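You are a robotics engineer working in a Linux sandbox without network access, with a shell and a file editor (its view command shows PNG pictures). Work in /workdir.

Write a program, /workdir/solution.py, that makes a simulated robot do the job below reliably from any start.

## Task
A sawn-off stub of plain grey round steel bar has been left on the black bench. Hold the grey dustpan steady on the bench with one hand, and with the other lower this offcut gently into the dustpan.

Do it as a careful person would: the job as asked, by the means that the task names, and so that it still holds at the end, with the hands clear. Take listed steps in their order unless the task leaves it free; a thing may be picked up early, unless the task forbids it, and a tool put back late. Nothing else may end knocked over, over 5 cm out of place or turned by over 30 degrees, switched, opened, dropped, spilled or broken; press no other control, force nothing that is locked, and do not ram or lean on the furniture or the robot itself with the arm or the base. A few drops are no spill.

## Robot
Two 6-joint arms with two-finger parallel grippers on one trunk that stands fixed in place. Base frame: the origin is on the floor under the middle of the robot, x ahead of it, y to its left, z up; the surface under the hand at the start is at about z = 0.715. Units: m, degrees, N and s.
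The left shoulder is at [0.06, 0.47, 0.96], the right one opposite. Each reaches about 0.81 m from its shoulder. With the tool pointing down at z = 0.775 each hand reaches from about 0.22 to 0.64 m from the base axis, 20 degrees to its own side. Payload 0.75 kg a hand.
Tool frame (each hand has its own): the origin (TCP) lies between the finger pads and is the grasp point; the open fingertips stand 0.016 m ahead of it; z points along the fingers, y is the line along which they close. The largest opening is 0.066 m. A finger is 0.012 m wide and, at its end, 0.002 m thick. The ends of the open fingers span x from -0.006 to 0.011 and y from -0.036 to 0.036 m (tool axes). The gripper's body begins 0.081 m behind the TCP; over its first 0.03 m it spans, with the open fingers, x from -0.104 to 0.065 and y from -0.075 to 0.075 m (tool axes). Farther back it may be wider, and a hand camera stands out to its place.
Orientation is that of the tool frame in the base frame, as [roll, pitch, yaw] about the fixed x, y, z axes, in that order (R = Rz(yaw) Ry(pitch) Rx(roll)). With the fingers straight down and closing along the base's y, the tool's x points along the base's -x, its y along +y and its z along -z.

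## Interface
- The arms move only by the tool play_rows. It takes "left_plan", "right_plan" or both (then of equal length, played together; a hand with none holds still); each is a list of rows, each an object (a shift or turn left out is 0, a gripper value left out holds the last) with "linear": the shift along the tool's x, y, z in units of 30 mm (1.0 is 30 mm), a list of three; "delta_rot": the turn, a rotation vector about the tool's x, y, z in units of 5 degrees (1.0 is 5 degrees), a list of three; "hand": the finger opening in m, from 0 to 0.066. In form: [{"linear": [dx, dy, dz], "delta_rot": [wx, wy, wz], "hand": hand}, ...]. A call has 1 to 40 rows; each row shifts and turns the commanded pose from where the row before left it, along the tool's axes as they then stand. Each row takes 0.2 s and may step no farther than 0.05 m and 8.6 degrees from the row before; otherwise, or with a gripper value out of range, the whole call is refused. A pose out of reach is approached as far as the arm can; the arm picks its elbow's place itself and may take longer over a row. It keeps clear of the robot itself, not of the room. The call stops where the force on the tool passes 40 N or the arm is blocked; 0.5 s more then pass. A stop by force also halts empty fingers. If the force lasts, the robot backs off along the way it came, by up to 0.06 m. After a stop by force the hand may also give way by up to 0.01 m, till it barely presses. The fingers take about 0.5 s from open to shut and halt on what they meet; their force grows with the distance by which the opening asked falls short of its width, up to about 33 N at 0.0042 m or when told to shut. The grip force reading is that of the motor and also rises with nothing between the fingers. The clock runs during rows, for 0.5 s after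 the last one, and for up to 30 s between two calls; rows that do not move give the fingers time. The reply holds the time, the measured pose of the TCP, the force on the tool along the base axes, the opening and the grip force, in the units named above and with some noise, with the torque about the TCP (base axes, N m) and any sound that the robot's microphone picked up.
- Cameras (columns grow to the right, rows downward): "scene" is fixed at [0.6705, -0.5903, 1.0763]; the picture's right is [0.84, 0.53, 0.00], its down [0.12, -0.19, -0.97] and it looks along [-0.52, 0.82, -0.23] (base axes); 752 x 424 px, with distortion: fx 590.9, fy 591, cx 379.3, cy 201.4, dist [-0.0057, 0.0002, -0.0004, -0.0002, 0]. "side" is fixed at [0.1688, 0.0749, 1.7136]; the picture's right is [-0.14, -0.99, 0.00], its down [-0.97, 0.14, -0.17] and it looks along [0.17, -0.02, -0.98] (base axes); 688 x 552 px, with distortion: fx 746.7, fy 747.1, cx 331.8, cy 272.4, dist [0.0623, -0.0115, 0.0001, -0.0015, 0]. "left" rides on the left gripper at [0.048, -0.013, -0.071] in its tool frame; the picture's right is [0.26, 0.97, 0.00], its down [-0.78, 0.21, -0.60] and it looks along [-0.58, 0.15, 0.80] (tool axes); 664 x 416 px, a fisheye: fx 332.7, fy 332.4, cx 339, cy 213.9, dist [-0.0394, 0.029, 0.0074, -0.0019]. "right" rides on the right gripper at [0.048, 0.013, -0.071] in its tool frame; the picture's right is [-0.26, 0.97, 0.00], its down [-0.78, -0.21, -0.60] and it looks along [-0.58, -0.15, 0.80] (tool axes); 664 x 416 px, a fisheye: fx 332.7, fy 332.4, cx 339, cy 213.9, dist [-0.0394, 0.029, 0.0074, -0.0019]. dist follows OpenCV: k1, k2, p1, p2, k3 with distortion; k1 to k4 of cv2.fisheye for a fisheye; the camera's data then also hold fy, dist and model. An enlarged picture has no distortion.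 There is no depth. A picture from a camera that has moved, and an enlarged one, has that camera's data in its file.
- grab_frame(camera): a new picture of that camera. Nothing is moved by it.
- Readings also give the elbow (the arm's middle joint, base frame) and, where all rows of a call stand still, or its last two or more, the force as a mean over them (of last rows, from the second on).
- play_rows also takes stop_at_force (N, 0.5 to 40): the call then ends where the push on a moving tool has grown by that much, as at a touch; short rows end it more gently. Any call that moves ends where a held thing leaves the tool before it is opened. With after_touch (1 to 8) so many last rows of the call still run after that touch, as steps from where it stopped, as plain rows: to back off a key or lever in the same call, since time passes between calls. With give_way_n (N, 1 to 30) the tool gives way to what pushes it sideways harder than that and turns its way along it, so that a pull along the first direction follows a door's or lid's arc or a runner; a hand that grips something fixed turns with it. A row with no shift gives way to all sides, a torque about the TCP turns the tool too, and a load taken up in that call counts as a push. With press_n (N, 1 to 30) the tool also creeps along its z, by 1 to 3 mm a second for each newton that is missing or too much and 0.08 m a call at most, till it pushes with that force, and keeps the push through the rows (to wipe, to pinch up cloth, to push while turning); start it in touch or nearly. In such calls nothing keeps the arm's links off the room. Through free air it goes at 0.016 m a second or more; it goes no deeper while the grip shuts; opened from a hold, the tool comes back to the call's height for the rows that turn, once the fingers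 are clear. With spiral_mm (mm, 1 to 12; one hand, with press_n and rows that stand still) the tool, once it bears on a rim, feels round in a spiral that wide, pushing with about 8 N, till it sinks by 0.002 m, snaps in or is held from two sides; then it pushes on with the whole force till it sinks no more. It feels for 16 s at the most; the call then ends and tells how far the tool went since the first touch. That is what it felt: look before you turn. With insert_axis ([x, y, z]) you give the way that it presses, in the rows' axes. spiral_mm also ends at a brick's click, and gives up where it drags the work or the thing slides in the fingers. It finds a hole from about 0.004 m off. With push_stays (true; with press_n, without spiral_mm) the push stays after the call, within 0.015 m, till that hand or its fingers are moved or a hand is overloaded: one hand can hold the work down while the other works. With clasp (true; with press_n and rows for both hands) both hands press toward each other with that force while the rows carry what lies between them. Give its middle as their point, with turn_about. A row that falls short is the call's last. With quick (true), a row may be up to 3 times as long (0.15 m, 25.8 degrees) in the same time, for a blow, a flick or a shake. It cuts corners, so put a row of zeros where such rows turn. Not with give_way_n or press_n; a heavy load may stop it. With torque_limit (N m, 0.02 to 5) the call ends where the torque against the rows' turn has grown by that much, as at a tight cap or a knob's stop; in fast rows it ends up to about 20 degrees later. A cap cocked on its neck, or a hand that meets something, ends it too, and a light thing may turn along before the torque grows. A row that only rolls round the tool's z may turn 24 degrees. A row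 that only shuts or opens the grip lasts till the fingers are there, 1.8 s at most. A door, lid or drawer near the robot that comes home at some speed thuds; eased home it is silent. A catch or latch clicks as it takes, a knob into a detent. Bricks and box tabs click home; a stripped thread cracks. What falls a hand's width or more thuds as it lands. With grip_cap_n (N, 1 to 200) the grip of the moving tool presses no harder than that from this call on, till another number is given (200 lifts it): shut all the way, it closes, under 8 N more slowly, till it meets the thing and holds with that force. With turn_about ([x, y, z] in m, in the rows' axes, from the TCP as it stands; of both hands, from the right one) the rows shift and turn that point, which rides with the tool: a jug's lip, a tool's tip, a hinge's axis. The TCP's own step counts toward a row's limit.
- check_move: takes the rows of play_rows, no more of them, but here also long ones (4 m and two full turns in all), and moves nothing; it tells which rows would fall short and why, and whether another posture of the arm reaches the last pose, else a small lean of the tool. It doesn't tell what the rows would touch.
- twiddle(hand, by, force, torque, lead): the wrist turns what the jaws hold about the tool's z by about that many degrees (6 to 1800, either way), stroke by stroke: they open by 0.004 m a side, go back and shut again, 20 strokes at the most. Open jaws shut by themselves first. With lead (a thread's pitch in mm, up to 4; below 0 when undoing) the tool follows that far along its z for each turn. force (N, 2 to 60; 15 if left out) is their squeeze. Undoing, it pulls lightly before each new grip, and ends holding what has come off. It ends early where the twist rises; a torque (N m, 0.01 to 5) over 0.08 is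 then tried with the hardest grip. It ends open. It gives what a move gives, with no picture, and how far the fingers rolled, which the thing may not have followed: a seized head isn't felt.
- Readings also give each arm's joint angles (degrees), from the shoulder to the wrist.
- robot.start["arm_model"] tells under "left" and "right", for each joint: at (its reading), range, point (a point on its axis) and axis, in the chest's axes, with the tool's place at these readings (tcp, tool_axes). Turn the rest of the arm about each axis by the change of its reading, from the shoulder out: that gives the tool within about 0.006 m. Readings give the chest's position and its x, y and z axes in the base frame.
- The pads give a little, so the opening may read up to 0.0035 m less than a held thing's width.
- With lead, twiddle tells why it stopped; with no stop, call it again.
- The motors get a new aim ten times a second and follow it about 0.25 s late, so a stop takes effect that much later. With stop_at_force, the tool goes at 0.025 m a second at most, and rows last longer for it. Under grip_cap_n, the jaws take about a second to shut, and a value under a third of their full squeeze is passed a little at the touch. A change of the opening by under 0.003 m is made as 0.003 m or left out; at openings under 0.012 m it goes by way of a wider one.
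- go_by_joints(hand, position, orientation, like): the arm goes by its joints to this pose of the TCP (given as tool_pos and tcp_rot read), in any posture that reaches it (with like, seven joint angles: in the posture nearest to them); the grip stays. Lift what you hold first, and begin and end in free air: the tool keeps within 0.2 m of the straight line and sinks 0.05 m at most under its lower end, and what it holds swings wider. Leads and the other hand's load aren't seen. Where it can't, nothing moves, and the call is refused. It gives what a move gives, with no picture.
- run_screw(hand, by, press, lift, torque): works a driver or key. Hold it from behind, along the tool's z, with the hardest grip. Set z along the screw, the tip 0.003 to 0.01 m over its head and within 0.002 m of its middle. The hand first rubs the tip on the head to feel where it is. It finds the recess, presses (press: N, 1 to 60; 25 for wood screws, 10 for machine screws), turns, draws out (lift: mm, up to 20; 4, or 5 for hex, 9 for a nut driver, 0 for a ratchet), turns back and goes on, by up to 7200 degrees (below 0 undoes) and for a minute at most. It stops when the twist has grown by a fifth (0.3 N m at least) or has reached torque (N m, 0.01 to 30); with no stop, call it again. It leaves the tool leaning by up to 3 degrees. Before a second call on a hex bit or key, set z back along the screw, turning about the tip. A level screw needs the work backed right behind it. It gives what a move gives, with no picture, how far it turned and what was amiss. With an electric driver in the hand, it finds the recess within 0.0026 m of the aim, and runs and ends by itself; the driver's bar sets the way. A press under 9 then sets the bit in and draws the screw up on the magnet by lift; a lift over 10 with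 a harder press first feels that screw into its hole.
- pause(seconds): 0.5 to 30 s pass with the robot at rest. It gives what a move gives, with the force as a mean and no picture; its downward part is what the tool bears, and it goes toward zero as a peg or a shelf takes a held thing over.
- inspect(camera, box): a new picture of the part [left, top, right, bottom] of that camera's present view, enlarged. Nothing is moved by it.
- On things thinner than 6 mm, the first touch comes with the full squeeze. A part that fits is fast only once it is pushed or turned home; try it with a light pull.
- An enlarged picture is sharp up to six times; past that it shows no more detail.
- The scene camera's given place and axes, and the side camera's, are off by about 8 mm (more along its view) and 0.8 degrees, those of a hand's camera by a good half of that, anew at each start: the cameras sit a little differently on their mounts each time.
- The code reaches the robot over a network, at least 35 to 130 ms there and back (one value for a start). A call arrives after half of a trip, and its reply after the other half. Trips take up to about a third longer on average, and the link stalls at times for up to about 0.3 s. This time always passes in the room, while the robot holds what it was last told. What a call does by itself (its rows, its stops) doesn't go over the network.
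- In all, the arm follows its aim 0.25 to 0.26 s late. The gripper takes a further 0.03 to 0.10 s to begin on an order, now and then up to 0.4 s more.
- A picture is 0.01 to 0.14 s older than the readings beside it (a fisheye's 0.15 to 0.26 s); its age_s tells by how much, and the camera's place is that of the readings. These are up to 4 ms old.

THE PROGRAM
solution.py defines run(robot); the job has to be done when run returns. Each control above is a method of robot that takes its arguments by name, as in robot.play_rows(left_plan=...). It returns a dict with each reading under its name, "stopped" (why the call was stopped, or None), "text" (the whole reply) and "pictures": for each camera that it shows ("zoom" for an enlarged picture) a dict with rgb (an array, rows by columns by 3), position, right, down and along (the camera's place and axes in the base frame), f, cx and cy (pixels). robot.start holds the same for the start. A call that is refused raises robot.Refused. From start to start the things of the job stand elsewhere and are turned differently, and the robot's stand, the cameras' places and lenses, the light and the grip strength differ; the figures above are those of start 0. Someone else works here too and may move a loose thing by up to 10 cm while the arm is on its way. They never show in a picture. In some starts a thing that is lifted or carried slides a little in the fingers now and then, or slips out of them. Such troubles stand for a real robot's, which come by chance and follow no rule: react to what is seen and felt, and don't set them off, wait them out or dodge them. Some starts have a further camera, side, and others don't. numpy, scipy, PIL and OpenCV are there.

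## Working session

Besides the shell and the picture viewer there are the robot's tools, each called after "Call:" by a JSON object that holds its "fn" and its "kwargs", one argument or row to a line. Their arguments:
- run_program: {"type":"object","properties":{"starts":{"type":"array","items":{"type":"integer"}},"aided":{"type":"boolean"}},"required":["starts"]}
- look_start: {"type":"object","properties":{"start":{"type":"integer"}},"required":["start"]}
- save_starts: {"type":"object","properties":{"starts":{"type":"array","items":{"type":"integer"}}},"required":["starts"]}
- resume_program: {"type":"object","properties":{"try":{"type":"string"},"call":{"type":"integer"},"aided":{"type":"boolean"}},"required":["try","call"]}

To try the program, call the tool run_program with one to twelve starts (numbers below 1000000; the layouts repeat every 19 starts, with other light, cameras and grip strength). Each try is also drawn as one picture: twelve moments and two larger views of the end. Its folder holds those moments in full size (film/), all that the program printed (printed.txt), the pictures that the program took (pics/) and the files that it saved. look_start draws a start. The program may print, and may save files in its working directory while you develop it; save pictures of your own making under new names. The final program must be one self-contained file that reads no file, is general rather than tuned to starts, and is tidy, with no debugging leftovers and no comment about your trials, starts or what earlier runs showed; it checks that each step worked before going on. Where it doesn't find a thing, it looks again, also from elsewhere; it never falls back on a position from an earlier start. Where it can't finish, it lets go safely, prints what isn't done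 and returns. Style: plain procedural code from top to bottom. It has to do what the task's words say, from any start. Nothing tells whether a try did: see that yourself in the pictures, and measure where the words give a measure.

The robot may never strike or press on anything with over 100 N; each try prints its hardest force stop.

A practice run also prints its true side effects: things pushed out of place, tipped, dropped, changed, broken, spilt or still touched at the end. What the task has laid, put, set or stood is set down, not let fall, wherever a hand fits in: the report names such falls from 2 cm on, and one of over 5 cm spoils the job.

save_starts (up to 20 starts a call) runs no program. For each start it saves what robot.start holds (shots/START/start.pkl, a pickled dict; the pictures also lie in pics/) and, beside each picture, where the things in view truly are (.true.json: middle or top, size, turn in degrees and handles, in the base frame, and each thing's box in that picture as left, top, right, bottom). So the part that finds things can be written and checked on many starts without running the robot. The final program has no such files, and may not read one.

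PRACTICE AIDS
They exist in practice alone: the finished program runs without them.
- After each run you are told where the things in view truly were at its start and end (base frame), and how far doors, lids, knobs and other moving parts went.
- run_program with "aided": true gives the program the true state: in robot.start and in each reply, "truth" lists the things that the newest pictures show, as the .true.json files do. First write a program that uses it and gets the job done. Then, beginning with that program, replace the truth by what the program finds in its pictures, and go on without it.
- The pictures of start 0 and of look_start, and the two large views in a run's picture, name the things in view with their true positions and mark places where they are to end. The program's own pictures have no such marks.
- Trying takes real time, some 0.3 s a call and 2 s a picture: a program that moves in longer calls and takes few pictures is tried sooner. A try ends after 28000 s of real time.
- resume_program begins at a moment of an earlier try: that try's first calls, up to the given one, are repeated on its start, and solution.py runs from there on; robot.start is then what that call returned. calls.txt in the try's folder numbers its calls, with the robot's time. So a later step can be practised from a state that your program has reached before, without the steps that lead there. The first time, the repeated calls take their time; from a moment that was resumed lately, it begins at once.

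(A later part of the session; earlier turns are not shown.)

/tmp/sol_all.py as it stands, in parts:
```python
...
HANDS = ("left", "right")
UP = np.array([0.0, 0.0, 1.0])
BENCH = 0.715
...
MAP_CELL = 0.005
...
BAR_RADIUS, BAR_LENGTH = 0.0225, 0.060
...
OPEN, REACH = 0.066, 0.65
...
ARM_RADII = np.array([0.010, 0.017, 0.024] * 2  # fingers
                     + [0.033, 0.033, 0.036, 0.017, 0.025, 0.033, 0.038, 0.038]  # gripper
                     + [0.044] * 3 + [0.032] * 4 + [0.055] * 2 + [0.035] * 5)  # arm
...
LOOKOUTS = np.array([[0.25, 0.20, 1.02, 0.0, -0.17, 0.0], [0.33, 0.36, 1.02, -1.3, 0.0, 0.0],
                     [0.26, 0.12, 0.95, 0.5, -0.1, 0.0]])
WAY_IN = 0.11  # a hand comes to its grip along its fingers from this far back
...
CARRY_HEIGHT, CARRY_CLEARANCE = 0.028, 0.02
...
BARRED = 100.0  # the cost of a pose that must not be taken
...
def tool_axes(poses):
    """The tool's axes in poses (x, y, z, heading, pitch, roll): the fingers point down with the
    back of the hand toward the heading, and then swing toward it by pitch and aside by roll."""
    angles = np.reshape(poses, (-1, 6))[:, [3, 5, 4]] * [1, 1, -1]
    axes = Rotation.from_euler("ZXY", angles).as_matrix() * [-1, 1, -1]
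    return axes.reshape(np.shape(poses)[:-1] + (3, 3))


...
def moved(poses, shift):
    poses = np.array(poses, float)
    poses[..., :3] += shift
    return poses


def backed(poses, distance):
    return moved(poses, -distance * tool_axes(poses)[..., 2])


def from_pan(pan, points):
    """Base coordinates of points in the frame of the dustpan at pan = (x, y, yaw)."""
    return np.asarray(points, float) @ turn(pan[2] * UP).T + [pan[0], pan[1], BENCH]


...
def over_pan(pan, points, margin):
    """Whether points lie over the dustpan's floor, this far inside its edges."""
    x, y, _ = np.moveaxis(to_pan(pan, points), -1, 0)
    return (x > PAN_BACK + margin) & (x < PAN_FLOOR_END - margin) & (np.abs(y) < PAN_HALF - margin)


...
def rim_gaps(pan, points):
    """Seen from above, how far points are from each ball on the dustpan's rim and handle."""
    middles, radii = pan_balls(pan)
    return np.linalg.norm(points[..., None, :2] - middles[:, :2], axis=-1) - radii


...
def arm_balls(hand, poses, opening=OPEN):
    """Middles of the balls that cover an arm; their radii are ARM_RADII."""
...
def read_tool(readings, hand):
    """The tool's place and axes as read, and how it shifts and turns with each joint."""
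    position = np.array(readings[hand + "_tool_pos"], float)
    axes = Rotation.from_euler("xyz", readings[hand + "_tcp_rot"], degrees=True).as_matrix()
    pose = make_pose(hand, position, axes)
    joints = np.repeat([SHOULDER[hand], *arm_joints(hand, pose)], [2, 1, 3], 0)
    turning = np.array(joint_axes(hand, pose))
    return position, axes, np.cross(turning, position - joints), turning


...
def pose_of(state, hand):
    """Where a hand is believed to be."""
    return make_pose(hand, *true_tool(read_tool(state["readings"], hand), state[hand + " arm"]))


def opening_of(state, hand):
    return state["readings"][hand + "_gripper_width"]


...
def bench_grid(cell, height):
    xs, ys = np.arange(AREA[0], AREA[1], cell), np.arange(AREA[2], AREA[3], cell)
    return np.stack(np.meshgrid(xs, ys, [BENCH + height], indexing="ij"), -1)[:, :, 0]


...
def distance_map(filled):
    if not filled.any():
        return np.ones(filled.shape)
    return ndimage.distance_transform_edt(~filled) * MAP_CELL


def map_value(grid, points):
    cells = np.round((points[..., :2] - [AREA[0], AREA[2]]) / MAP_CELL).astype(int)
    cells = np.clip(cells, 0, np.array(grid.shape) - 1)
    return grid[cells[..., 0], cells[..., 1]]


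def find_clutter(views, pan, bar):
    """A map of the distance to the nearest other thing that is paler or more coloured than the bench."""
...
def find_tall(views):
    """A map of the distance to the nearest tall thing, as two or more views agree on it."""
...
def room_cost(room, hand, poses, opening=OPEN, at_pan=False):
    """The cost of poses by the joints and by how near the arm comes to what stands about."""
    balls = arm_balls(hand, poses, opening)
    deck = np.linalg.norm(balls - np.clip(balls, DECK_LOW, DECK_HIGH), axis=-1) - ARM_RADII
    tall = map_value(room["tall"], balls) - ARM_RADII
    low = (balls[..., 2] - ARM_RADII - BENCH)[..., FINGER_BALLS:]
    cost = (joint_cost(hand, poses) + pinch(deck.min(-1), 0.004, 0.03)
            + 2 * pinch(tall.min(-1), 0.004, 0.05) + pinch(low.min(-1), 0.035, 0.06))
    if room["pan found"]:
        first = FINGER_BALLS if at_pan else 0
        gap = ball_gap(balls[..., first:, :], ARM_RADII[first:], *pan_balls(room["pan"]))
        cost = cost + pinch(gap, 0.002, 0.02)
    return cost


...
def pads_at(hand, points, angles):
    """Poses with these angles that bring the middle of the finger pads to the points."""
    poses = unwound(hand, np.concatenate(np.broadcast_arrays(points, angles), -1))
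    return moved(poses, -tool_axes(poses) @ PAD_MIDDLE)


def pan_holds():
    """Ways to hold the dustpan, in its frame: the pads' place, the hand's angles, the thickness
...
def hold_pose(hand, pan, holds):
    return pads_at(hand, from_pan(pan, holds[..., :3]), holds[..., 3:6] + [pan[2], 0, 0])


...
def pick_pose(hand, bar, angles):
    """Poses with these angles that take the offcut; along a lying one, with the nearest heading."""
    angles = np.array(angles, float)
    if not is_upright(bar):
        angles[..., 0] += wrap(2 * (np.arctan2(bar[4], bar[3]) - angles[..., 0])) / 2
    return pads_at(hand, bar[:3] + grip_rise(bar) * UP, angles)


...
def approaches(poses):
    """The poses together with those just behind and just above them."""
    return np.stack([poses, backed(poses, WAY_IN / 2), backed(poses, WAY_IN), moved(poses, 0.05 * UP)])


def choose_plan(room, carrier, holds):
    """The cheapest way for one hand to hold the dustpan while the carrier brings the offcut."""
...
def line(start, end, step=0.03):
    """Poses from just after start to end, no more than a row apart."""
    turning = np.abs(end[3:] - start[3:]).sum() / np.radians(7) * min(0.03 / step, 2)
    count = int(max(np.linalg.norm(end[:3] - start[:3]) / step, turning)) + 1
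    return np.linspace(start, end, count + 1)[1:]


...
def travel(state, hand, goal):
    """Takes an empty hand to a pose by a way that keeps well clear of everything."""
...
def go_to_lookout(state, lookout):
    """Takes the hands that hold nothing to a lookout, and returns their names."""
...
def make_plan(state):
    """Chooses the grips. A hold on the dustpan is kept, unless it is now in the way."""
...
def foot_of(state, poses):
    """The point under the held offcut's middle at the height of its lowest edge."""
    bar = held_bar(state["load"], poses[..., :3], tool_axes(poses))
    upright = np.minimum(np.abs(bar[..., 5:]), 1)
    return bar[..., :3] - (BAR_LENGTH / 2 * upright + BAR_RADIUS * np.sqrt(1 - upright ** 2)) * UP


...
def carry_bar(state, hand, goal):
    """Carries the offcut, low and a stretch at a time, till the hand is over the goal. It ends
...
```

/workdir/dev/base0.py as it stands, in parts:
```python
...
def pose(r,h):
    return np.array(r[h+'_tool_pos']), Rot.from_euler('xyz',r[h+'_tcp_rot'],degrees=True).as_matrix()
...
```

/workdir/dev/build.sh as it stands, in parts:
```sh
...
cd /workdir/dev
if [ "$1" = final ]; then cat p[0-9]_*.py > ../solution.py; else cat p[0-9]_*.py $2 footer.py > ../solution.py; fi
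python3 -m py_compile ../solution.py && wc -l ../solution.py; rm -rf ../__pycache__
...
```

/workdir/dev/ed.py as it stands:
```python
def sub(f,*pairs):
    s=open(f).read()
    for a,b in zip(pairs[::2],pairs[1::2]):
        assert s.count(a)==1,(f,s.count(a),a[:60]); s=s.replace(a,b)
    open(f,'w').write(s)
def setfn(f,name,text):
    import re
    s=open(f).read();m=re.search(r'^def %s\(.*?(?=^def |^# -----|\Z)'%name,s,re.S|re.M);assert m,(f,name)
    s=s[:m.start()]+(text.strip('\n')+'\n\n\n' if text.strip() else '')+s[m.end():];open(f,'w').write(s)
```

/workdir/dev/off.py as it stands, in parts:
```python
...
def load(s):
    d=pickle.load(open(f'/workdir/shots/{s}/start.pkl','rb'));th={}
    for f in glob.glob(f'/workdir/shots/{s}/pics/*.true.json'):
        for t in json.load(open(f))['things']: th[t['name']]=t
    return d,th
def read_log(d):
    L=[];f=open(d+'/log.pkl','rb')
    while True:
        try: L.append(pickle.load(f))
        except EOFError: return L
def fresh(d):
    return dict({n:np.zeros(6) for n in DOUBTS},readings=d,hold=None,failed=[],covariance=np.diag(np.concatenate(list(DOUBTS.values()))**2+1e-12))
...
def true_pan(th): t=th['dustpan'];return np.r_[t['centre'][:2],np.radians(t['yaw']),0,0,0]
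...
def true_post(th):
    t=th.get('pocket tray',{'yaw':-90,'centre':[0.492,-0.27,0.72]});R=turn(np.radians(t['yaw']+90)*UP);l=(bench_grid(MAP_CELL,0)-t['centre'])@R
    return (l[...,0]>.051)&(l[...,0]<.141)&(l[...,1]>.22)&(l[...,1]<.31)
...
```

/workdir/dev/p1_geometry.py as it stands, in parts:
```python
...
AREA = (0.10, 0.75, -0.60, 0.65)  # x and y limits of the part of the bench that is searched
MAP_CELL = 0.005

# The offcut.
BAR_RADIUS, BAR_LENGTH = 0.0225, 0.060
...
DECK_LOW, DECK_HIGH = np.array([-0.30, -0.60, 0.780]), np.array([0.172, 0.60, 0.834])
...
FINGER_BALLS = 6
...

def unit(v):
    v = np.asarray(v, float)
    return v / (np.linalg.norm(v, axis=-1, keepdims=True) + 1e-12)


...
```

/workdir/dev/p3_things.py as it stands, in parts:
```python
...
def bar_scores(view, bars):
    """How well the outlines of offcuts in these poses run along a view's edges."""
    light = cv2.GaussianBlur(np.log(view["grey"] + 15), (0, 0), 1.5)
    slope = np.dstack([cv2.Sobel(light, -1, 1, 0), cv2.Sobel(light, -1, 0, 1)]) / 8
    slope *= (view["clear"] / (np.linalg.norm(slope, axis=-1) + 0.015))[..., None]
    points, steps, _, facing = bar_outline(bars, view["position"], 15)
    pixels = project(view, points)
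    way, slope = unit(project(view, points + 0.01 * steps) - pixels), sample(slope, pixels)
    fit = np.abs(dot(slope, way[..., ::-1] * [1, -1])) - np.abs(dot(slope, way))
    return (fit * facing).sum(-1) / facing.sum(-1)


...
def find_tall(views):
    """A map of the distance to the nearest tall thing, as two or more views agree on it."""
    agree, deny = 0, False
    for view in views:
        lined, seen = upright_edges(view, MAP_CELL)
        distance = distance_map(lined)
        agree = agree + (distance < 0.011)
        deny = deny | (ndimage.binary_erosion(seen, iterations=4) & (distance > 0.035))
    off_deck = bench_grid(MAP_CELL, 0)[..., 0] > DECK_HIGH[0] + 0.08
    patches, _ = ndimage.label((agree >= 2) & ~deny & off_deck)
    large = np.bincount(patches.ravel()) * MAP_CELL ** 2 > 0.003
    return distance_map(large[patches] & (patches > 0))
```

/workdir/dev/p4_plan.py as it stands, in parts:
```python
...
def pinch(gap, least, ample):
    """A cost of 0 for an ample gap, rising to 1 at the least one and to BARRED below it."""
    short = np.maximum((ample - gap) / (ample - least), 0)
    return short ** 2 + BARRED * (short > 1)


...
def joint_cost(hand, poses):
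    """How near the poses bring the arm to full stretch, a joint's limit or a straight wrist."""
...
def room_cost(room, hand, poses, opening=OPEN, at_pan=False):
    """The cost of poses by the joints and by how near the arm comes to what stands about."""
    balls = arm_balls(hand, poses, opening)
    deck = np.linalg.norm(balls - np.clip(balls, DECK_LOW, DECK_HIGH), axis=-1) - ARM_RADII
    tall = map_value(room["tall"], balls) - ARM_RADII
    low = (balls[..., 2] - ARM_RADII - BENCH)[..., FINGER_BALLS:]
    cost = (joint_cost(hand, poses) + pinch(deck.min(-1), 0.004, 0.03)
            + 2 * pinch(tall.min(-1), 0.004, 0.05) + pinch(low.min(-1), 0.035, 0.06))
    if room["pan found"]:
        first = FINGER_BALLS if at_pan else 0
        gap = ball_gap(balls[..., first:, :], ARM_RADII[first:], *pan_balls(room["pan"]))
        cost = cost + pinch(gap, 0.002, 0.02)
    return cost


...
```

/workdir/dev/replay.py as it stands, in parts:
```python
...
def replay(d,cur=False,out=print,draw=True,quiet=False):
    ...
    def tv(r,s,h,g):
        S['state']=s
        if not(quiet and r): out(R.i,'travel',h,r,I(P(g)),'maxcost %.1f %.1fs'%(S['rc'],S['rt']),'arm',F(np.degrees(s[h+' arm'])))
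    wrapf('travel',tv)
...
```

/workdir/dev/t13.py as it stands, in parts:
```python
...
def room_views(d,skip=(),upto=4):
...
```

```bash
cd /workdir; ls; ls tries 2>/dev/null | head -100
```

```text
dev
mont.py
pics
runs
shots
solution.py
start0
summ.py
v
```

```bash
cd /workdir/dev; ls ../runs | tr '\n' ' '; ls ../runs/013_start32; python3 t13.py '013_start32,009_start13,013_start34,009_start4,010_start15,009_start6'
```

```text
003_start0 004_start1 004_start14 004_start5 004_start7 005_start14 005_start7 006_start0 006_start1 007_start0 007_start1 007_start7 008_start10 008_start2 008_start3 008_start4 008_start5 008_start6 008_start8 008_start9 009_start11 009_start13 009_start4 009_start6 010_start12 010_start14 010_start15 010_start16 010_start17 010_start18 010_start20 010_start23 011_start22 011_start26 011_start33 011_start35 012_start27 012_start28 012_start29 012_start32 012_start34 012_start39 013_start27 013_start28 013_start29 013_start32 013_start34 calls.txt
film
film.png
log.pkl
pics
printed.txt
solution.py
```

View /workdir/v/b.jpg

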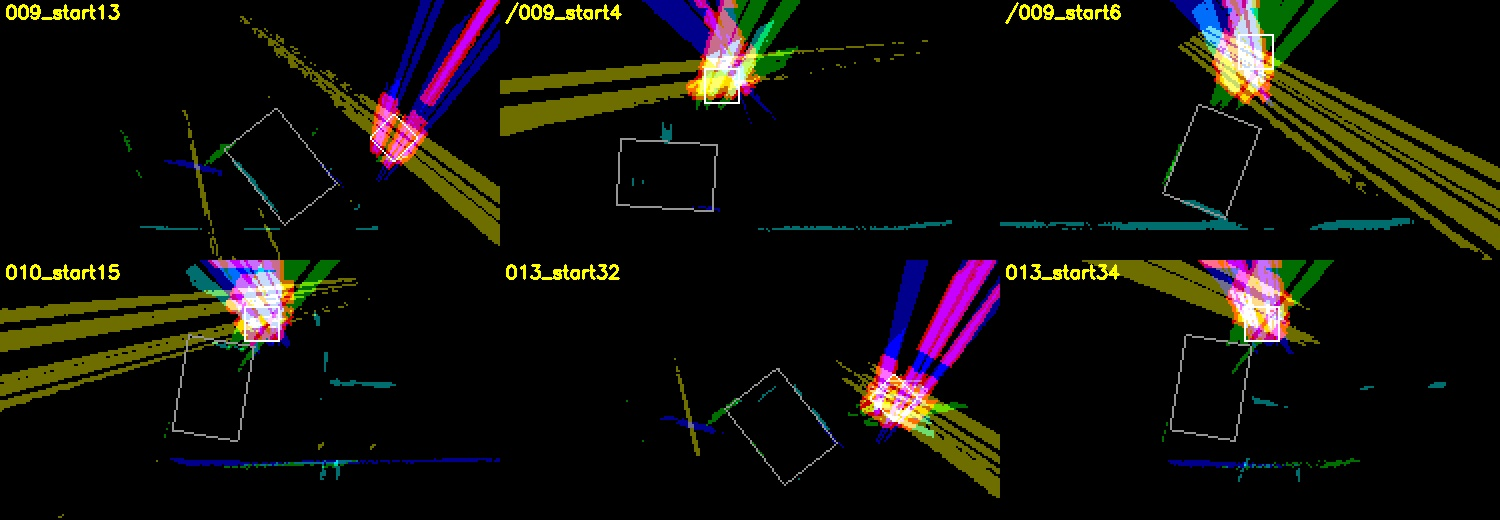

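```bash
cd /workdir; ls runs/013_start32/pics | head -40; ls runs/013_start32/film; cat mont.py
```

```text
000_left.json
000_left.png
000_right.json
000_right.png
000_scene.json
000_scene.png
000_side.json
000_side.png
004_left.json
004_left.png
005_right.json
005_right.png
007_left.json
007_left.png
009_right.json
009_right.png
010_scene.json
010_scene.png
013_left.json
013_left.png
015_left.json
015_left.png
020_left.json
020_left.png
021_right.json
021_right.png
022_scene.json
022_scene.png
025_left.json
025_left.png
027_left.json
027_left.png
030_left.json
030_left.png
037_right.json
037_right.png
038_scene.json
038_scene.png
041_right.json
041_right.png
00_0s.png
01_14s.png
02_37s.png
03_60s.png
04_79s.png
05_94s.png
06_105s.png
07_122s.png
08_134s.png
09_152s.png
10_163s.png
11_172s.png
import cv2, numpy as np, sys
def mont(ims,cols,w,names=None):
    out=[]
    h=int(round(ims[0].shape[0]*w/ims[0].shape[1]))
    for i,im in enumerate(ims):
        im=cv2.resize(im,(w,h),interpolation=cv2.INTER_AREA)
        if names: cv2.putText(im,str(names[i]),(5,18),0,0.6,(0,255,255),2)
        out.append(im)
    while len(out)%cols: out.append(np.zeros_like(out[0]))
    return np.vstack([np.hstack(out[i:i+cols]) for i in range(0,len(out),cols)])
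if __name__=='__main__':
    o,cols,w=sys.argv[1],int(sys.argv[2]),int(sys.argv[3])
    fs=sys.argv[4:]
    cv2.imwrite(o,mont([cv2.imread(f) for f in fs],cols,w,[f.replace('shots/','').replace('/pics/',' ').replace('.png','')[-24:] for f in fs]))
```

```bash
cd /workdir/dev; cat > t17.py <<'EOF'
from off import *
for s in range(19):
    d,th=load(s)
    p=true_post(th);c=bench_grid(MAP_CELL,0)[p].mean(0) if p.any() else None
    b=np.array(th['steel blank']['centre'])
    print(s,'bar',(b[:2]*1000).round(),'pan',(true_pan(th)[:3]*[1000,1000,57.3]).round(),'post',None if c is None else (c[:2]*1000).round(),'bar-post %.0f'%(1000*map_value(distance_map(p),b)),'bar-rim %.0f'%(1000*rim_gaps(true_pan(th),b).min()),{k:(np.array(t['centre'][:2])*1000).round().tolist() for k,t in th.items() if k not in('steel blank','dustpan')})
EOF
python3 t17.py
```

```text
0 bar [346. -89.] pan [353. 185. -43.] post [553.  43.] bar-post 188 bar-rim 83 {'flanged bushing': [484.0, -245.0], 'pocket tray': [459.0, -220.0], 'marker pen': [589.0, -210.0], 'hex key': [649.0, -230.0]}
1 bar [ 276. -168.] pan [355. 111.  72.] post [617.  58.] bar-post 352 bar-rim 117 {'flanged bushing': [545.0, -234.0], 'pocket tray': [520.0, -209.0]}
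2 bar [ 261. -292.] pan [ 377.  148. -164.] post [538.  43.] bar-post 373 bar-rim 275 {'flanged bushing': [465.0, -245.0], 'pocket tray': [440.0, -220.0]}
3 bar [ 300. -229.] pan [ 350.  123. -143.] post [583.  43.] bar-post 332 bar-rim 156 {'flanged bushing': [511.0, -245.0], 'pocket tray': [486.0, -220.0]}
4 bar [ 261. -244.] pan [352. 231. 176.] post [532.  93.] bar-post 374 bar-rim 354 {'flanged bushing': [464.0, -195.0], 'pocket tray': [439.0, -170.0], 'marker pen': [569.0, -160.0], 'hex key': [629.0, -180.0]}
5 bar [ 327. -280.] pan [318.  70.  93.] post [617.  13.] bar-post 354 bar-rim 177 {'flanged bushing': [545.0, -278.0], 'pocket tray': [520.0, -253.0], 'marker pen': [650.0, -243.0]}
6 bar [ 249. -179.] pan [333.  83.  68.] post [617.   8.] bar-post 356 bar-rim 103 {'flanged bushing': [545.0, -280.0], 'pocket tray': [520.0, -255.0], 'marker pen': [650.0, -245.0]}
7 bar [ 339. -281.] pan [374. 157. -84.] post [602.  43.] bar-post 356 bar-rim 275 {'flanged bushing': [530.0, -245.0], 'pocket tray': [505.0, -220.0]}
8 bar [ 232. -153.] pan [366. 185. -68.] post [538.  -7.] bar-post 285 bar-rim 163 {'flanged bushing': [465.0, -295.0], 'pocket tray': [440.0, -270.0], 'marker pen': [570.0, -260.0]}
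9 bar [ 307. -156.] pan [410. 216. -97.] post [563.  93.] bar-post 297 bar-rim 231 {'flanged bushing': [805.0, 317.0], 'pocket tray': [466.0, -170.0], 'marker pen': [596.0, -160.0], 'hex key': [656.0, -180.0], 'drip mat': [705.0, 492.0]}
10 bar [ 307. -176.] pan [382. 124. 113.] post [548.  43.] bar-post 266 bar-rim 193 {'flanged bushing': [479.0, -245.0], 'pocket tray': [454.0, -220.0], 'marker pen': [584.0, -210.0], 'hex key': [644.0, -230.0]}
11 bar [ 267. -193.] pan [368. 140. 152.] post [568.  -7.] bar-post 298 bar-rim 216 {'flanged bushing': [499.0, -245.0], 'pocket tray': [474.0, -270.0], 'drip mat': [705.0, 392.0], 'marker pen': [604.0, -260.0]}
12 bar [ 257. -167.] pan [302. 170. 136.] post [488.  43.] bar-post 252 bar-rim 213 {'flanged bushing': [418.0, -245.0], 'pocket tray': [393.0, -220.0], 'marker pen': [523.0, -210.0], 'hex key': [583.0, -230.0], 'drip mat': [655.0, 442.0]}
13 bar [ 215. -281.] pan [355. -87. 128.] post [ 403. -337.] bar-post 141 bar-rim 105 {'flanged bushing': [146.0, -492.0], 'pocket tray': [146.0, -457.0], 'marker pen': [245.0, -542.0]}
14 bar [ 321. -234.] pan [ 349.  178. -141.] post [583.  -7.] bar-post 287 bar-rim 215 {'flanged bushing': [511.0, -245.0], 'pocket tray': [486.0, -270.0]}
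15 bar [ 392. -174.] pan [420.  80.  80.] post [588.  -7.] bar-post 199 bar-rim 83 {'flanged bushing': [517.0, -194.0], 'drip mat': [755.0, 392.0]}
16 bar [ 295. -241.] pan [341. 153. -76.] post [563.  93.] bar-post 367 bar-rim 212 {'pocket tray': [465.0, -170.0], 'flanged bushing': [490.0, -195.0], 'marker pen': [595.0, -160.0]}
17 bar [ 229. -195.] pan [369. 173. -99.] post [558.  43.] bar-post 345 bar-rim 229 {'flanged bushing': [489.0, -245.0], 'pocket tray': [464.0, -220.0]}
18 bar [ 273. -311.] pan [445.  81. 131.] post [617.  -7.] bar-post 397 bar-rim 294 {'flanged bushing': [549.0, -295.0], 'pocket tray': [524.0, -270.0]}
```

```bash
cd /workdir; python3 mont.py v/a.jpg 2 750 runs/013_start32/pics/000_scene.png runs/013_start32/pics/038_scene.png runs/013_start32/pics/041_right.png runs/013_start32/film/11_172s.png
```

```text
(no output)
```

View /workdir/v/a.jpg

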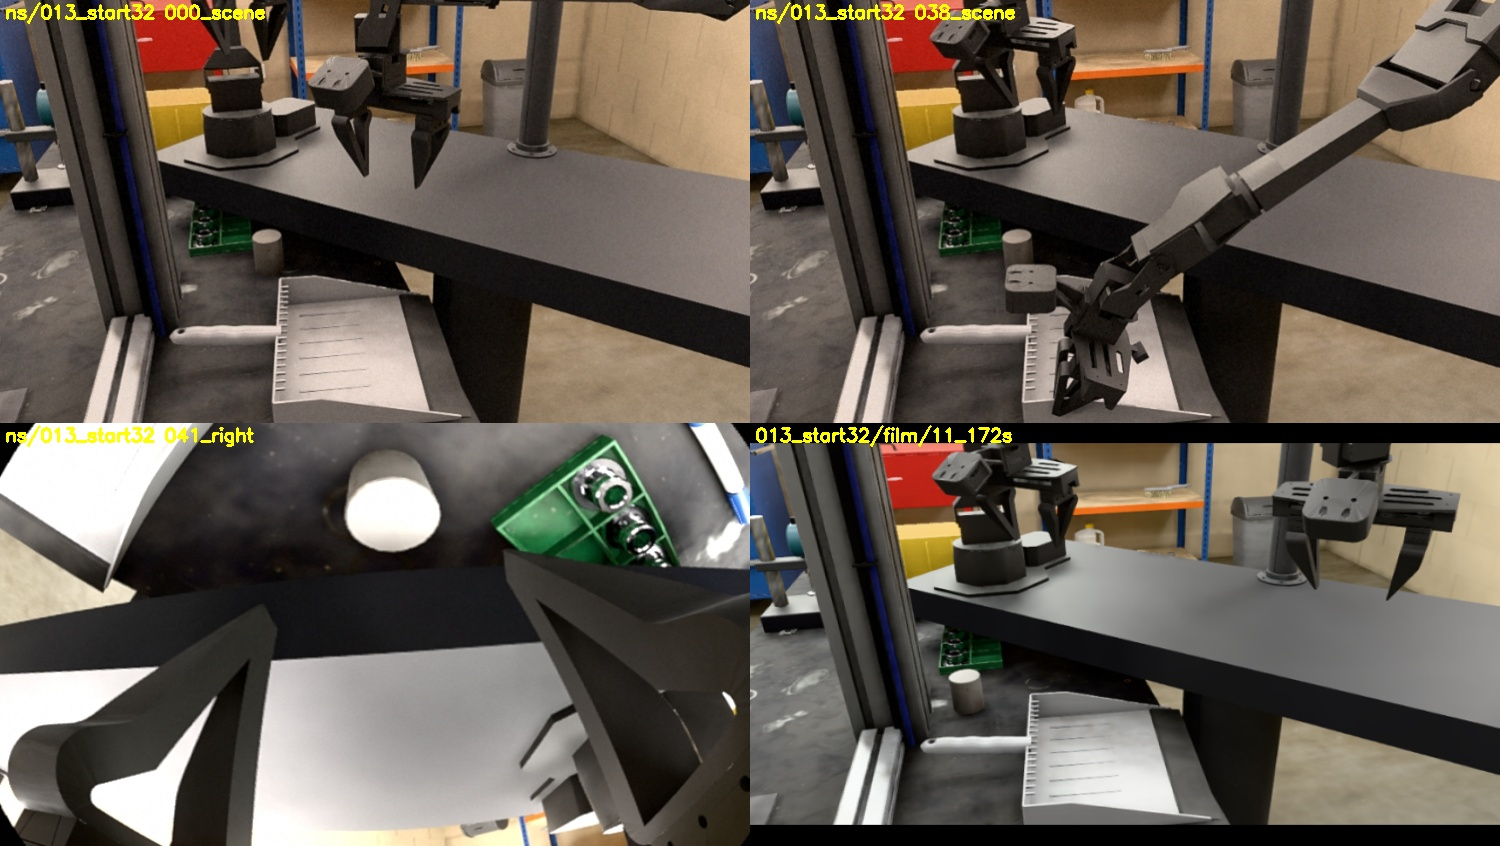

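```bash
cd /workdir/dev; cat > t18.py <<'EOF'
# moves of the offcut seen so far, and caches of real tall/clutter maps per layout
from off import *
rooms={}
for d in sorted(glob.glob('/workdir/runs/0*')):
    if not os.path.exists(d+'/log.pkl') or int(d.split('/')[-1][:3])<7: continue
    L=read_log(d);prev=None;grip=False
    for n,k,r in L:
        if isinstance(r,str): continue
        if any(0.04<r.get(h+'_gripper_width',1)<0.05 for h in HANDS): break
        for t in r.get('truth',[]):
            if t['name']=='steel blank':
                c=np.array(t['centre'][:2])
                if prev is not None and np.linalg.norm(c-prev)>.02: print(d[-11:],prev*1000,c*1000,(c-prev)*1000)
                prev=c
EOF
python3 t18.py
```

```text
/007_start7 [ 339. -281.] [ 270. -344.] [-69. -63.]
/008_start4 [ 261. -244.] [ 333. -218.] [72. 26.]
010_start12 [ 257. -167.] [ 284. -109.] [27. 58.]
010_start15 [ 392. -174.] [ 311. -141.] [-81.  33.]
010_start16 [ 295. -241.] [ 290. -331.] [ -5. -90.]
010_start23 [ 261. -244.] [ 288. -334.] [ 27. -90.]
011_start22 [ 300. -229.] [ 278. -315.] [-22. -86.]
013_start29 [ 307. -176.] [ 324. -226.] [ 17. -50.]
013_start32 [ 215. -281.] [ 306. -303.] [ 91. -22.]
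```

```bash
cd /workdir/dev; cat > t19.py <<'EOF'
# cache real tall maps per logged run
from t13 import *
rooms={}
for d in sorted(glob.glob('/workdir/runs/0*')):
    if not os.path.exists(d+'/log.pkl') or int(d.split('/')[-1][:3])<7: continue
    try: st,V,th=room_views(d)
    except Exception as e: print(d,e);continue
    s=int(re.findall(r'\d+',d)[-1]);_,th=load(s%19)
    bar=np.r_[th['steel blank']['centre'],0,0,1]
    rooms[d.split('/')[-1]]=dict(layout=s%19,tall=find_tall(V),clutter=find_clutter(V,st['pan'],bar),pan=true_pan(th),bar=bar)
pickle.dump(rooms,open('rooms.pkl','wb'));print(sorted(r['layout'] for r in rooms.values()))
EOF
time OMP_NUM_THREADS=1 python3 t19.py
```

```text
[0, 1, 1, 1, 2, 3, 3, 4, 4, 4, 5, 6, 6, 7, 7, 8, 8, 8, 9, 9, 9, 10, 10, 10, 11, 12, 13, 13, 13, 14, 14, 15, 15, 15, 16, 16, 17, 18]
real	1m5.169s
user	1m4.515s
sys	0m0.673s
```

```bash
cd /workdir/dev; cat > t20.py <<'EOF'
# fuzz plans: t20.py layouts(comma|all) n [lying] ; moved offcut, real tall maps, checks routes too
from off import *
rooms=pickle.load(open('rooms.pkl','rb'))
lay=range(19) if sys.argv[1]=='all' else [int(x) for x in sys.argv[1].split(',')]
N=int(sys.argv[2]);lying='lying' in sys.argv;V='v' in sys.argv
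def put(st,h,pose,w=OPEN):
    r=dict(st['readings']);r[h+'_tool_pos']=pose[:3];r[h+'_tcp_rot']=Rotation.from_matrix(tool_axes(pose)).as_euler('xyz',degrees=True);r[h+'_gripper_width']=w;st['readings']=r
TR=[]
def follow(st,h,corners,step=0.025):
    p=pose_of(st,h)
    for c in corners: TR.extend((h,q) for q in line(p,np.array(c),.01));p=np.array(c)
    put(st,h,np.array(corners[-1]),opening_of(st,h));return True
def check_load(st,h): pass
def sim(st):
    for _ in range(3):
        go_to_lookout(st,LOOKOUTS[0])
        p=make_plan(st)
        if p['cost']>=BARRED: return 'NOPLAN',p
        if st['hold']: break
        h=p['holder'];g=hold_pose(h,st['pan'],p['hold'])
        if not travel(st,h,backed(g,WAY_IN)): return 'NOTRAVEL-H',p
        follow(st,h,[g]);put(st,h,g,p['hold'][6]);st['hold']=p;st['holds']=st.get('holds',0)+1
        if st.get('stop'): return 'ok',p
    h=p['carrier'];g=pick_pose(h,st['bar'],p['pick'])
    if not travel(st,h,backed(g,WAY_IN)): return 'NOTRAVEL-C',p
    follow(st,h,[g]);put(st,h,g,0.045)
    st['load']=(np.array([st["bar"][:3]-g[:3],st["bar"][3:]])@tool_axes(g)*[1,0,1]).ravel()
    follow(st,h,[moved(g,CARRY_HEIGHT*UP)])
    carry_bar(st,h,pads_at(h,from_pan(st['pan'],p['spot']),np.r_[p['heading'],p['pick'][1:]]))
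    return 'ok' if over_pan(st['pan'],foot_of(st,pose_of(st,h)),BAR_RADIUS+.015) else 'NOCARRY',p
def set_fingers(st,h,w,s=0): put(st,h,pose_of(st,h),w);return w
for L in lay:
    names=[k for k,r in rooms.items() if r['layout']==L];d,th=load(L);post=distance_map(true_post(th));rng=np.random.default_rng(L);res=[]
    for n in range(N):
        r=rooms[names[n%len(names)]]
        if n<len(names):
            st=fresh(d);st.update(r,stop=True);st['pan found']=True;sim(st);st['stop']=False;r['st']=st
        st=dict(r['st'])
        while True:
            a=rng.uniform(0,7);b=r['bar'].copy();b[:2]+=rng.uniform(.05,.1)*np.array([np.cos(a),np.sin(a)])
            if lying: a=rng.uniform(0,7);b[2:]=BENCH+BAR_RADIUS,np.cos(a),np.sin(a),0
            if map_value(post,b)>.035 and rim_gaps(st['pan'],b[:3]).min()>.03 and not over_pan(st['pan'],b[:3],-.04) and b[0]>float(os.environ.get('X',.2)): break
        st['bar']=b;TR.clear();o,p=sim(st)
        gap=min((map_value(post,arm_balls(h,q))-ARM_RADII).min() for h,q in TR)
        res.append(o)
        if o!='ok' or V or gap<.01: print('  ',L,names[n%len(names)],(b[:2]*1000).round(),b[3:5].round(2) if lying else '',o,'cost %.1f'%p['cost'],'holds',st['holds'],np.degrees(p.get('pick',[0,0])[:2]).round(),'truegap %.0f'%(gap*1000),'barpost %.0f map %.0f'%(map_value(post,b)*1000,map_value(st['tall'],b)*1000),flush=True)
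    print(L,res.count('ok'),'/',N,flush=True)
EOF
export OMP_NUM_THREADS=1; (time python3 t20.py 13 24 v > /tmp/a.txt) 2>&1 | grep real & python3 t20.py 0,15,6,8 10 > /tmp/b.txt; wait; cat /tmp/a.txt /tmp/b.txt
```

```text
real	0m0.798sTraceback (most recent call last):
  File "/workdir/dev/t20.py", line 37, in <module>
    st=fresh(d);st.update(r,stop=True);st['pan found']=True;sim(st);st['stop']=False;r['st']=st
                                                            ~~~^^^^
  File "/workdir/dev/t20.py", line 16, in sim
    go_to_lookout(st,LOOKOUTS[0])
    ~~~~~~~~~~~~~^^^^^^^^^^^^^^^^
  File "/tmp/sol_all.py", line 1040, in go_to_lookout
    for hand in [hand for hand in free if not travel(state, hand, poses[hand])]:
                                              ~~~~~~^^^^^^^^^^^^^^^^^^^^^^^^^^
  File "/tmp/sol_all.py", line 1014, in travel
    return passable(costs) and follow(state, hand, corners)
                               ~~~~~~^^^^^^^^^^^^^^^^^^^^^^
  File "/tmp/sol_all.py", line 973, in follow
    return play(state, hand, [{"linear": (change[:3] @ before / 0.03).tolist(),
                               "delta_rot": (np.degrees(turn_vector(before.T @ after)) / 5).tolist()}
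                              for change, before, after in zip(changes, axes, axes[1:])])
  File "/tmp/sol_all.py", line 952, in play
    robot, rows = state["robot"], rows + [{}, {}]
                  ~~~~~^^^^^^^^^
KeyError: 'robot'
```

```bash
cd /workdir/dev; sed -i 's/^for L in lay:/import off;off.follow=follow;off.check_load=check_load;off.set_fingers=set_fingers\nfor L in lay:/' t20.py
export OMP_NUM_THREADS=1; (time python3 t20.py 13 24 v > /tmp/a.txt) 2>&1 | tail -8 & python3 t20.py 0,15,6,8 8 > /tmp/b.txt; wait; cat /tmp/a.txt /tmp/b.txt
```

```text
real	1m10.107s
user	1m2.529s
sys	0m6.461s
   13 009_start13 [ 305. -302.]  ok cost 4.8 holds 1 [110. -18.] truegap 25 barpost 53 map 32
   13 012_start32 [ 267. -317.]  ok cost 3.4 holds 1 [140.   0.] truegap 35 barpost 82 map 62
   13 013_start32 [ 314. -272.]  ok cost 4.0 holds 1 [-30.  38.] truegap 38 barpost 67 map 40
   13 009_start13 [ 275. -318.]  ok cost 3.4 holds 1 [140.   0.] truegap 30 barpost 72 map 50
   13 012_start32 [ 277. -322.]  ok cost 4.0 holds 1 [-60.  25.] truegap 22 barpost 72 map 51
   13 013_start32 [ 200. -193.]  ok cost 2.1 holds 1 [180.  18.] truegap 59 barpost 202 map 174
   13 009_start13 [ 258. -371.]  ok cost 3.3 holds 1 [170.   0.] truegap 40 barpost 90 map 76
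   13 012_start32 [ 293. -264.]  ok cost 3.1 holds 1 [-50.  38.] truegap 59 barpost 85 map 57
   13 013_start32 [ 264. -255.]  ok cost 2.0 holds 1 [120.   0.] truegap 59 barpost 113 map 85
   13 009_start13 [ 216. -203.]  ok cost 1.9 holds 1 [180.  10.] truegap 59 barpost 184 map 163
   13 012_start32 [ 241. -354.]  ok cost 3.3 holds 1 [150.   0.] truegap 54 barpost 106 map 82
   13 013_start32 [ 244. -340.]  ok cost 3.3 holds 1 [140.   0.] truegap 48 barpost 100 map 81
   13 009_start13 [ 208. -353.]  ok cost 2.4 holds 1 [180.  10.] truegap 42 barpost 136 map 119
   13 012_start32 [ 245. -349.]  ok cost 3.5 holds 1 [140.   0.] truegap 45 barpost 100 map 79
   13 013_start32 [ 258. -357.]  ok cost 3.8 holds 1 [150.   0.] truegap 39 barpost 86 map 63
   13 009_start13 [ 303. -250.]  ok cost 2.7 holds 1 [-40.  32.] truegap 48 barpost 88 map 67
   13 012_start32 [ 262. -258.]  ok cost 2.1 holds 1 [120.   0.] truegap 59 barpost 113 map 86
   13 013_start32 [ 308. -260.]  ok cost 3.1 holds 1 [-40.  38.] truegap 52 barpost 78 map 50
   13 009_start13 [ 258. -320.]  ok cost 3.0 holds 1 [140.   0.] truegap 43 barpost 86 map 65
   13 012_start32 [ 263. -306.]  ok cost 3.0 holds 1 [130.   0.] truegap 44 barpost 85 map 65
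   13 013_start32 [ 276. -325.]  ok cost 4.0 holds 1 [-60.  25.] truegap 22 barpost 71 map 50
   13 009_start13 [ 248. -361.]  ok cost 3.2 holds 1 [170.   0.] truegap 44 barpost 97 map 83
   13 012_start32 [ 274. -308.]  ok cost 3.4 holds 1 [140.   0.] truegap 28 barpost 74 map 54
   13 013_start32 [ 259. -341.]  ok cost 3.8 holds 1 [140.   0.] truegap 34 barpost 85 map 66
13 24 / 24
0 8 / 8
15 8 / 8
6 8 / 8
8 8 / 8
```

```bash
cd /workdir/dev; cat > t21.py <<'EOF'
import replay,pickle
o=replay.replay('/workdir/runs/013_start32',False,lambda *a:0,draw=False)
c=[c for c in o['calls'] if c['fn']=='make_plan']
S=[{k:v for k,v in x['before'].items() if k!='robot'} for x in c[:5]]
pickle.dump(S,open('/tmp/s32.pkl','wb'));print([x['result']['cost'] for x in c])
EOF
python3 t21.py; cat > t22.py <<'EOF'
from off import *
S=pickle.load(open('/tmp/s32.pkl','rb'));d,th=load(13);post=distance_map(true_post(th))
for st in S:
    p=min((choose_plan(st,c,pan_holds()) for c in HANDS),key=lambda p:p['cost'])
    print(st['bar'][:3]*1000,map_value(st['tall'],st['bar']),map_value(post,st['bar']),p['cost'],np.degrees(p.get('pick',0)))
    if 'pick' in p: print('true gap',(map_value(post,arm_balls(p['carrier'],approaches(pick_pose(p['carrier'],st['bar'],p['pick']))))-ARM_RADII).min())
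im=np.zeros(post.shape+(3,),'u1');im[st['tall']==0]=(0,0,200);im[post==0]+=np.uint8([0,150,0]);im[np.linalg.norm(bench_grid(MAP_CELL,.03)-st['bar'][:3],axis=-1)<.0225]=255
cv2.imwrite('/workdir/v/b.jpg',cv2.resize(im[::-1,::-1],None,fx=3,fy=3,interpolation=0))
EOF
python3 t22.py
```

```text
[np.float64(2.2012671681360247), np.float64(2.4571355547303853), np.float64(2.4656020184048404), 100.0, 100.0, 100.0, 100.0, 100.0, 100.0, 100.0, 100.0, 100.0]
[ 219.7 -277.5  745. ] 0.11543396380615197 0.13865424623862047 2.9311150797657866 [160.  10.   0.]
true gap 0.04152349955359813
[ 216.7 -279.7  744.7] 0.11884864324004714 0.14115594213493105 2.925422950832149 [160.  10.   0.]
true gap 0.044846584384264906
[ 215.7 -282.1  744.7] 0.11884864324004714 0.14115594213493105 2.971557669327083 [160.  10.   0.]
true gap 0.043321245982864895
[ 305.8 -303.1  744.9] 0.025495097567963924 0.05 100.0 0.0
[ 305.6 -303.3  744.9] 0.025495097567963924 0.05 100.0 0.0
```

View /workdir/v/b.jpg

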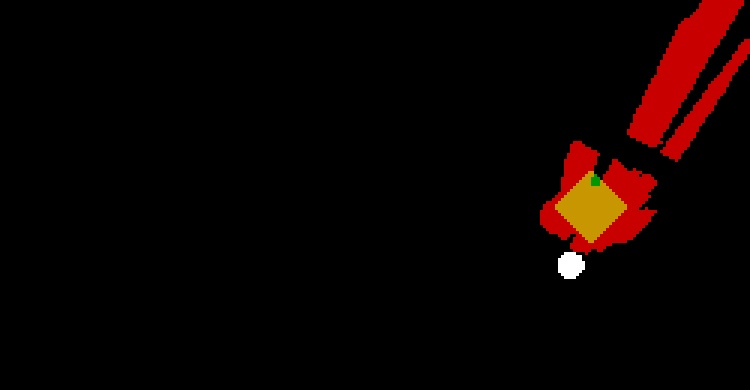

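```bash
cd /workdir/dev; python3 - <<'EOF'
from ed import *
sub('p4_plan.py','''    cost = (joint_cost(hand, poses) + pinch(deck.min(-1), 0.004, 0.03)
            + 2 * pinch(tall.min(-1), 0.004, 0.05) + pinch(low.min(-1), 0.035, 0.06))
''','''    cost = (joint_cost(hand, poses) + pinch(deck, 0.004, 0.03) + pinch(low, 0.035, 0.06)
            + 3 * pinch(tall, -TALL_MARGIN, 0.05) + 10 * pinch(tall, -TALL_MARGIN, 0.006))
''','''    deck = np.linalg.norm(balls - np.clip(balls, DECK_LOW, DECK_HIGH), axis=-1) - ARM_RADII
    tall = map_value(room["tall"], balls) - ARM_RADII
    low = (balls[..., 2] - ARM_RADII - BENCH)[..., FINGER_BALLS:]
''','''    deck = (length(balls - np.clip(balls, DECK_LOW, DECK_HIGH)) - ARM_RADII).min(-1)
    tall = (map_value(room["tall"], balls) - ARM_RADII).min(-1)
    low = (balls[..., 2] - ARM_RADII - BENCH)[..., FINGER_BALLS:].min(-1)
''')
sub('p3_things.py','(distance < 0.011)','(distance < TALL_MARGIN)')
sub('p1_geometry.py','MAP_CELL = 0.005\n','MAP_CELL = 0.005\nTALL_MARGIN = 0.011  # tall things are mapped at least this much too large\n',
'''def unit(v):
    v = np.asarray(v, float)
    return v / (np.linalg.norm(v, axis=-1, keepdims=True) + 1e-12)
''','''def length(vectors):
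    return np.linalg.norm(vectors, axis=-1)


def unit(vectors):
    return vectors / (length(vectors)[..., None] + 1e-12)
''')
import re,glob
def conv(s):
    out='';i=0;key='np.linalg.norm('
    while True:
        j=s.find(key,i)
        if j<0: return out+s[i:]
        k=j+len(key);d=1
        while d: d+={'(':1,')':-1}.get(s[k],0);k+=1
        arg=s[j+len(key):k-1]
        if arg=='vectors, axis=-1': out+=s[i:k]
        elif 'keepdims' in arg: out+=s[i:j]+'length('+arg.replace(', axis=-1, keepdims=True','')+')[..., None]'
        else: out+=s[i:j]+'length('+re.sub(r', axis=-?1$','',arg)+')'
        i=k
for f in glob.glob('p[0-9]_*.py'):
    s=open(f).read();open(f,'w').write(conv(s))
EOF
grep -n "length(" p*.py | grep -v way_length | cut -c1-150; python3 t22.py
```

```text
p1_geometry.py:75:def length(vectors):
p1_geometry.py:80:    return vectors / (length(vectors)[..., None] + 1e-12)
p1_geometry.py:165:    return length(points[..., None, :2] - middles[:, :2]) - radii
p1_geometry.py:171:    span = length(wrist - SHOULDER[hand])[..., None]
p2_pictures.py:66:    cosine = np.minimum(BAR_RADIUS / length(aside)[..., None], 1)
p2_pictures.py:284:        weights = facing * shows(view, pixels) * np.minimum(length(steps) / 4, 1)
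p3_things.py:98:    slope *= (view["clear"] / (length(slope) + 0.015))[..., None]
p3_things.py:111:    free = ((length(places[..., :2]) < REACH)
p3_things.py:123:        joint[:, length(places - places[i, j]) < 0.02] = 0
p3_things.py:174:    known = over_pan(pan, places, -0.025) | (length(places - bar[:3]) < 0.06)
p4_plan.py:19:    span = length(wrist - SHOULDER[hand])
p4_plan.py:29:    span = length(arm_joints(hand, poses)[1] - SHOULDER[hand])
p4_plan.py:41:    deck = (length(balls - np.clip(balls, DECK_LOW, DECK_HIGH)) - ARM_RADII).min(-1)
p4_plan.py:172:    return length(changes * [1, 1, 1, 0.08, 0.15, 0.15])
p4_plan.py:200:    count = int(max(length(end[:3] - start[:3]) / step, turning)) + 1
p5_motion.py:35:        if length(miss[:3]) < tolerance and np.abs(miss[3:]).max() < 0.03:
p5_motion.py:39:    return length((goal - pose_of(state, hand))[:3]) < tolerance + 0.005
p6_job.py:18:    return (length(miss[:3]) < 0.025
[ 219.7 -277.5  745. ] 0.11543396380615197 0.13865424623862047 2.81489728294817 [160.  10.   0.]
true gap 0.04152349955359813
[ 216.7 -279.7  744.7] 0.11884864324004714 0.14115594213493105 2.9154396268074256 [160.  10.   0.]
true gap 0.044846584384264906
[ 215.7 -282.1  744.7] 0.11884864324004714 0.14115594213493105 2.9633482483198574 [160.  10.   0.]
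true gap 0.043321245982864895
[ 305.8 -303.1  744.9] 0.025495097567963924 0.05 6.750205202315972 [-40.  38.   0.]
true gap 0.024008771254956894
[ 305.6 -303.3  744.9] 0.025495097567963924 0.05 6.765617839074425 [-40.  38.   0.]
true gap 0.024008771254956894
```

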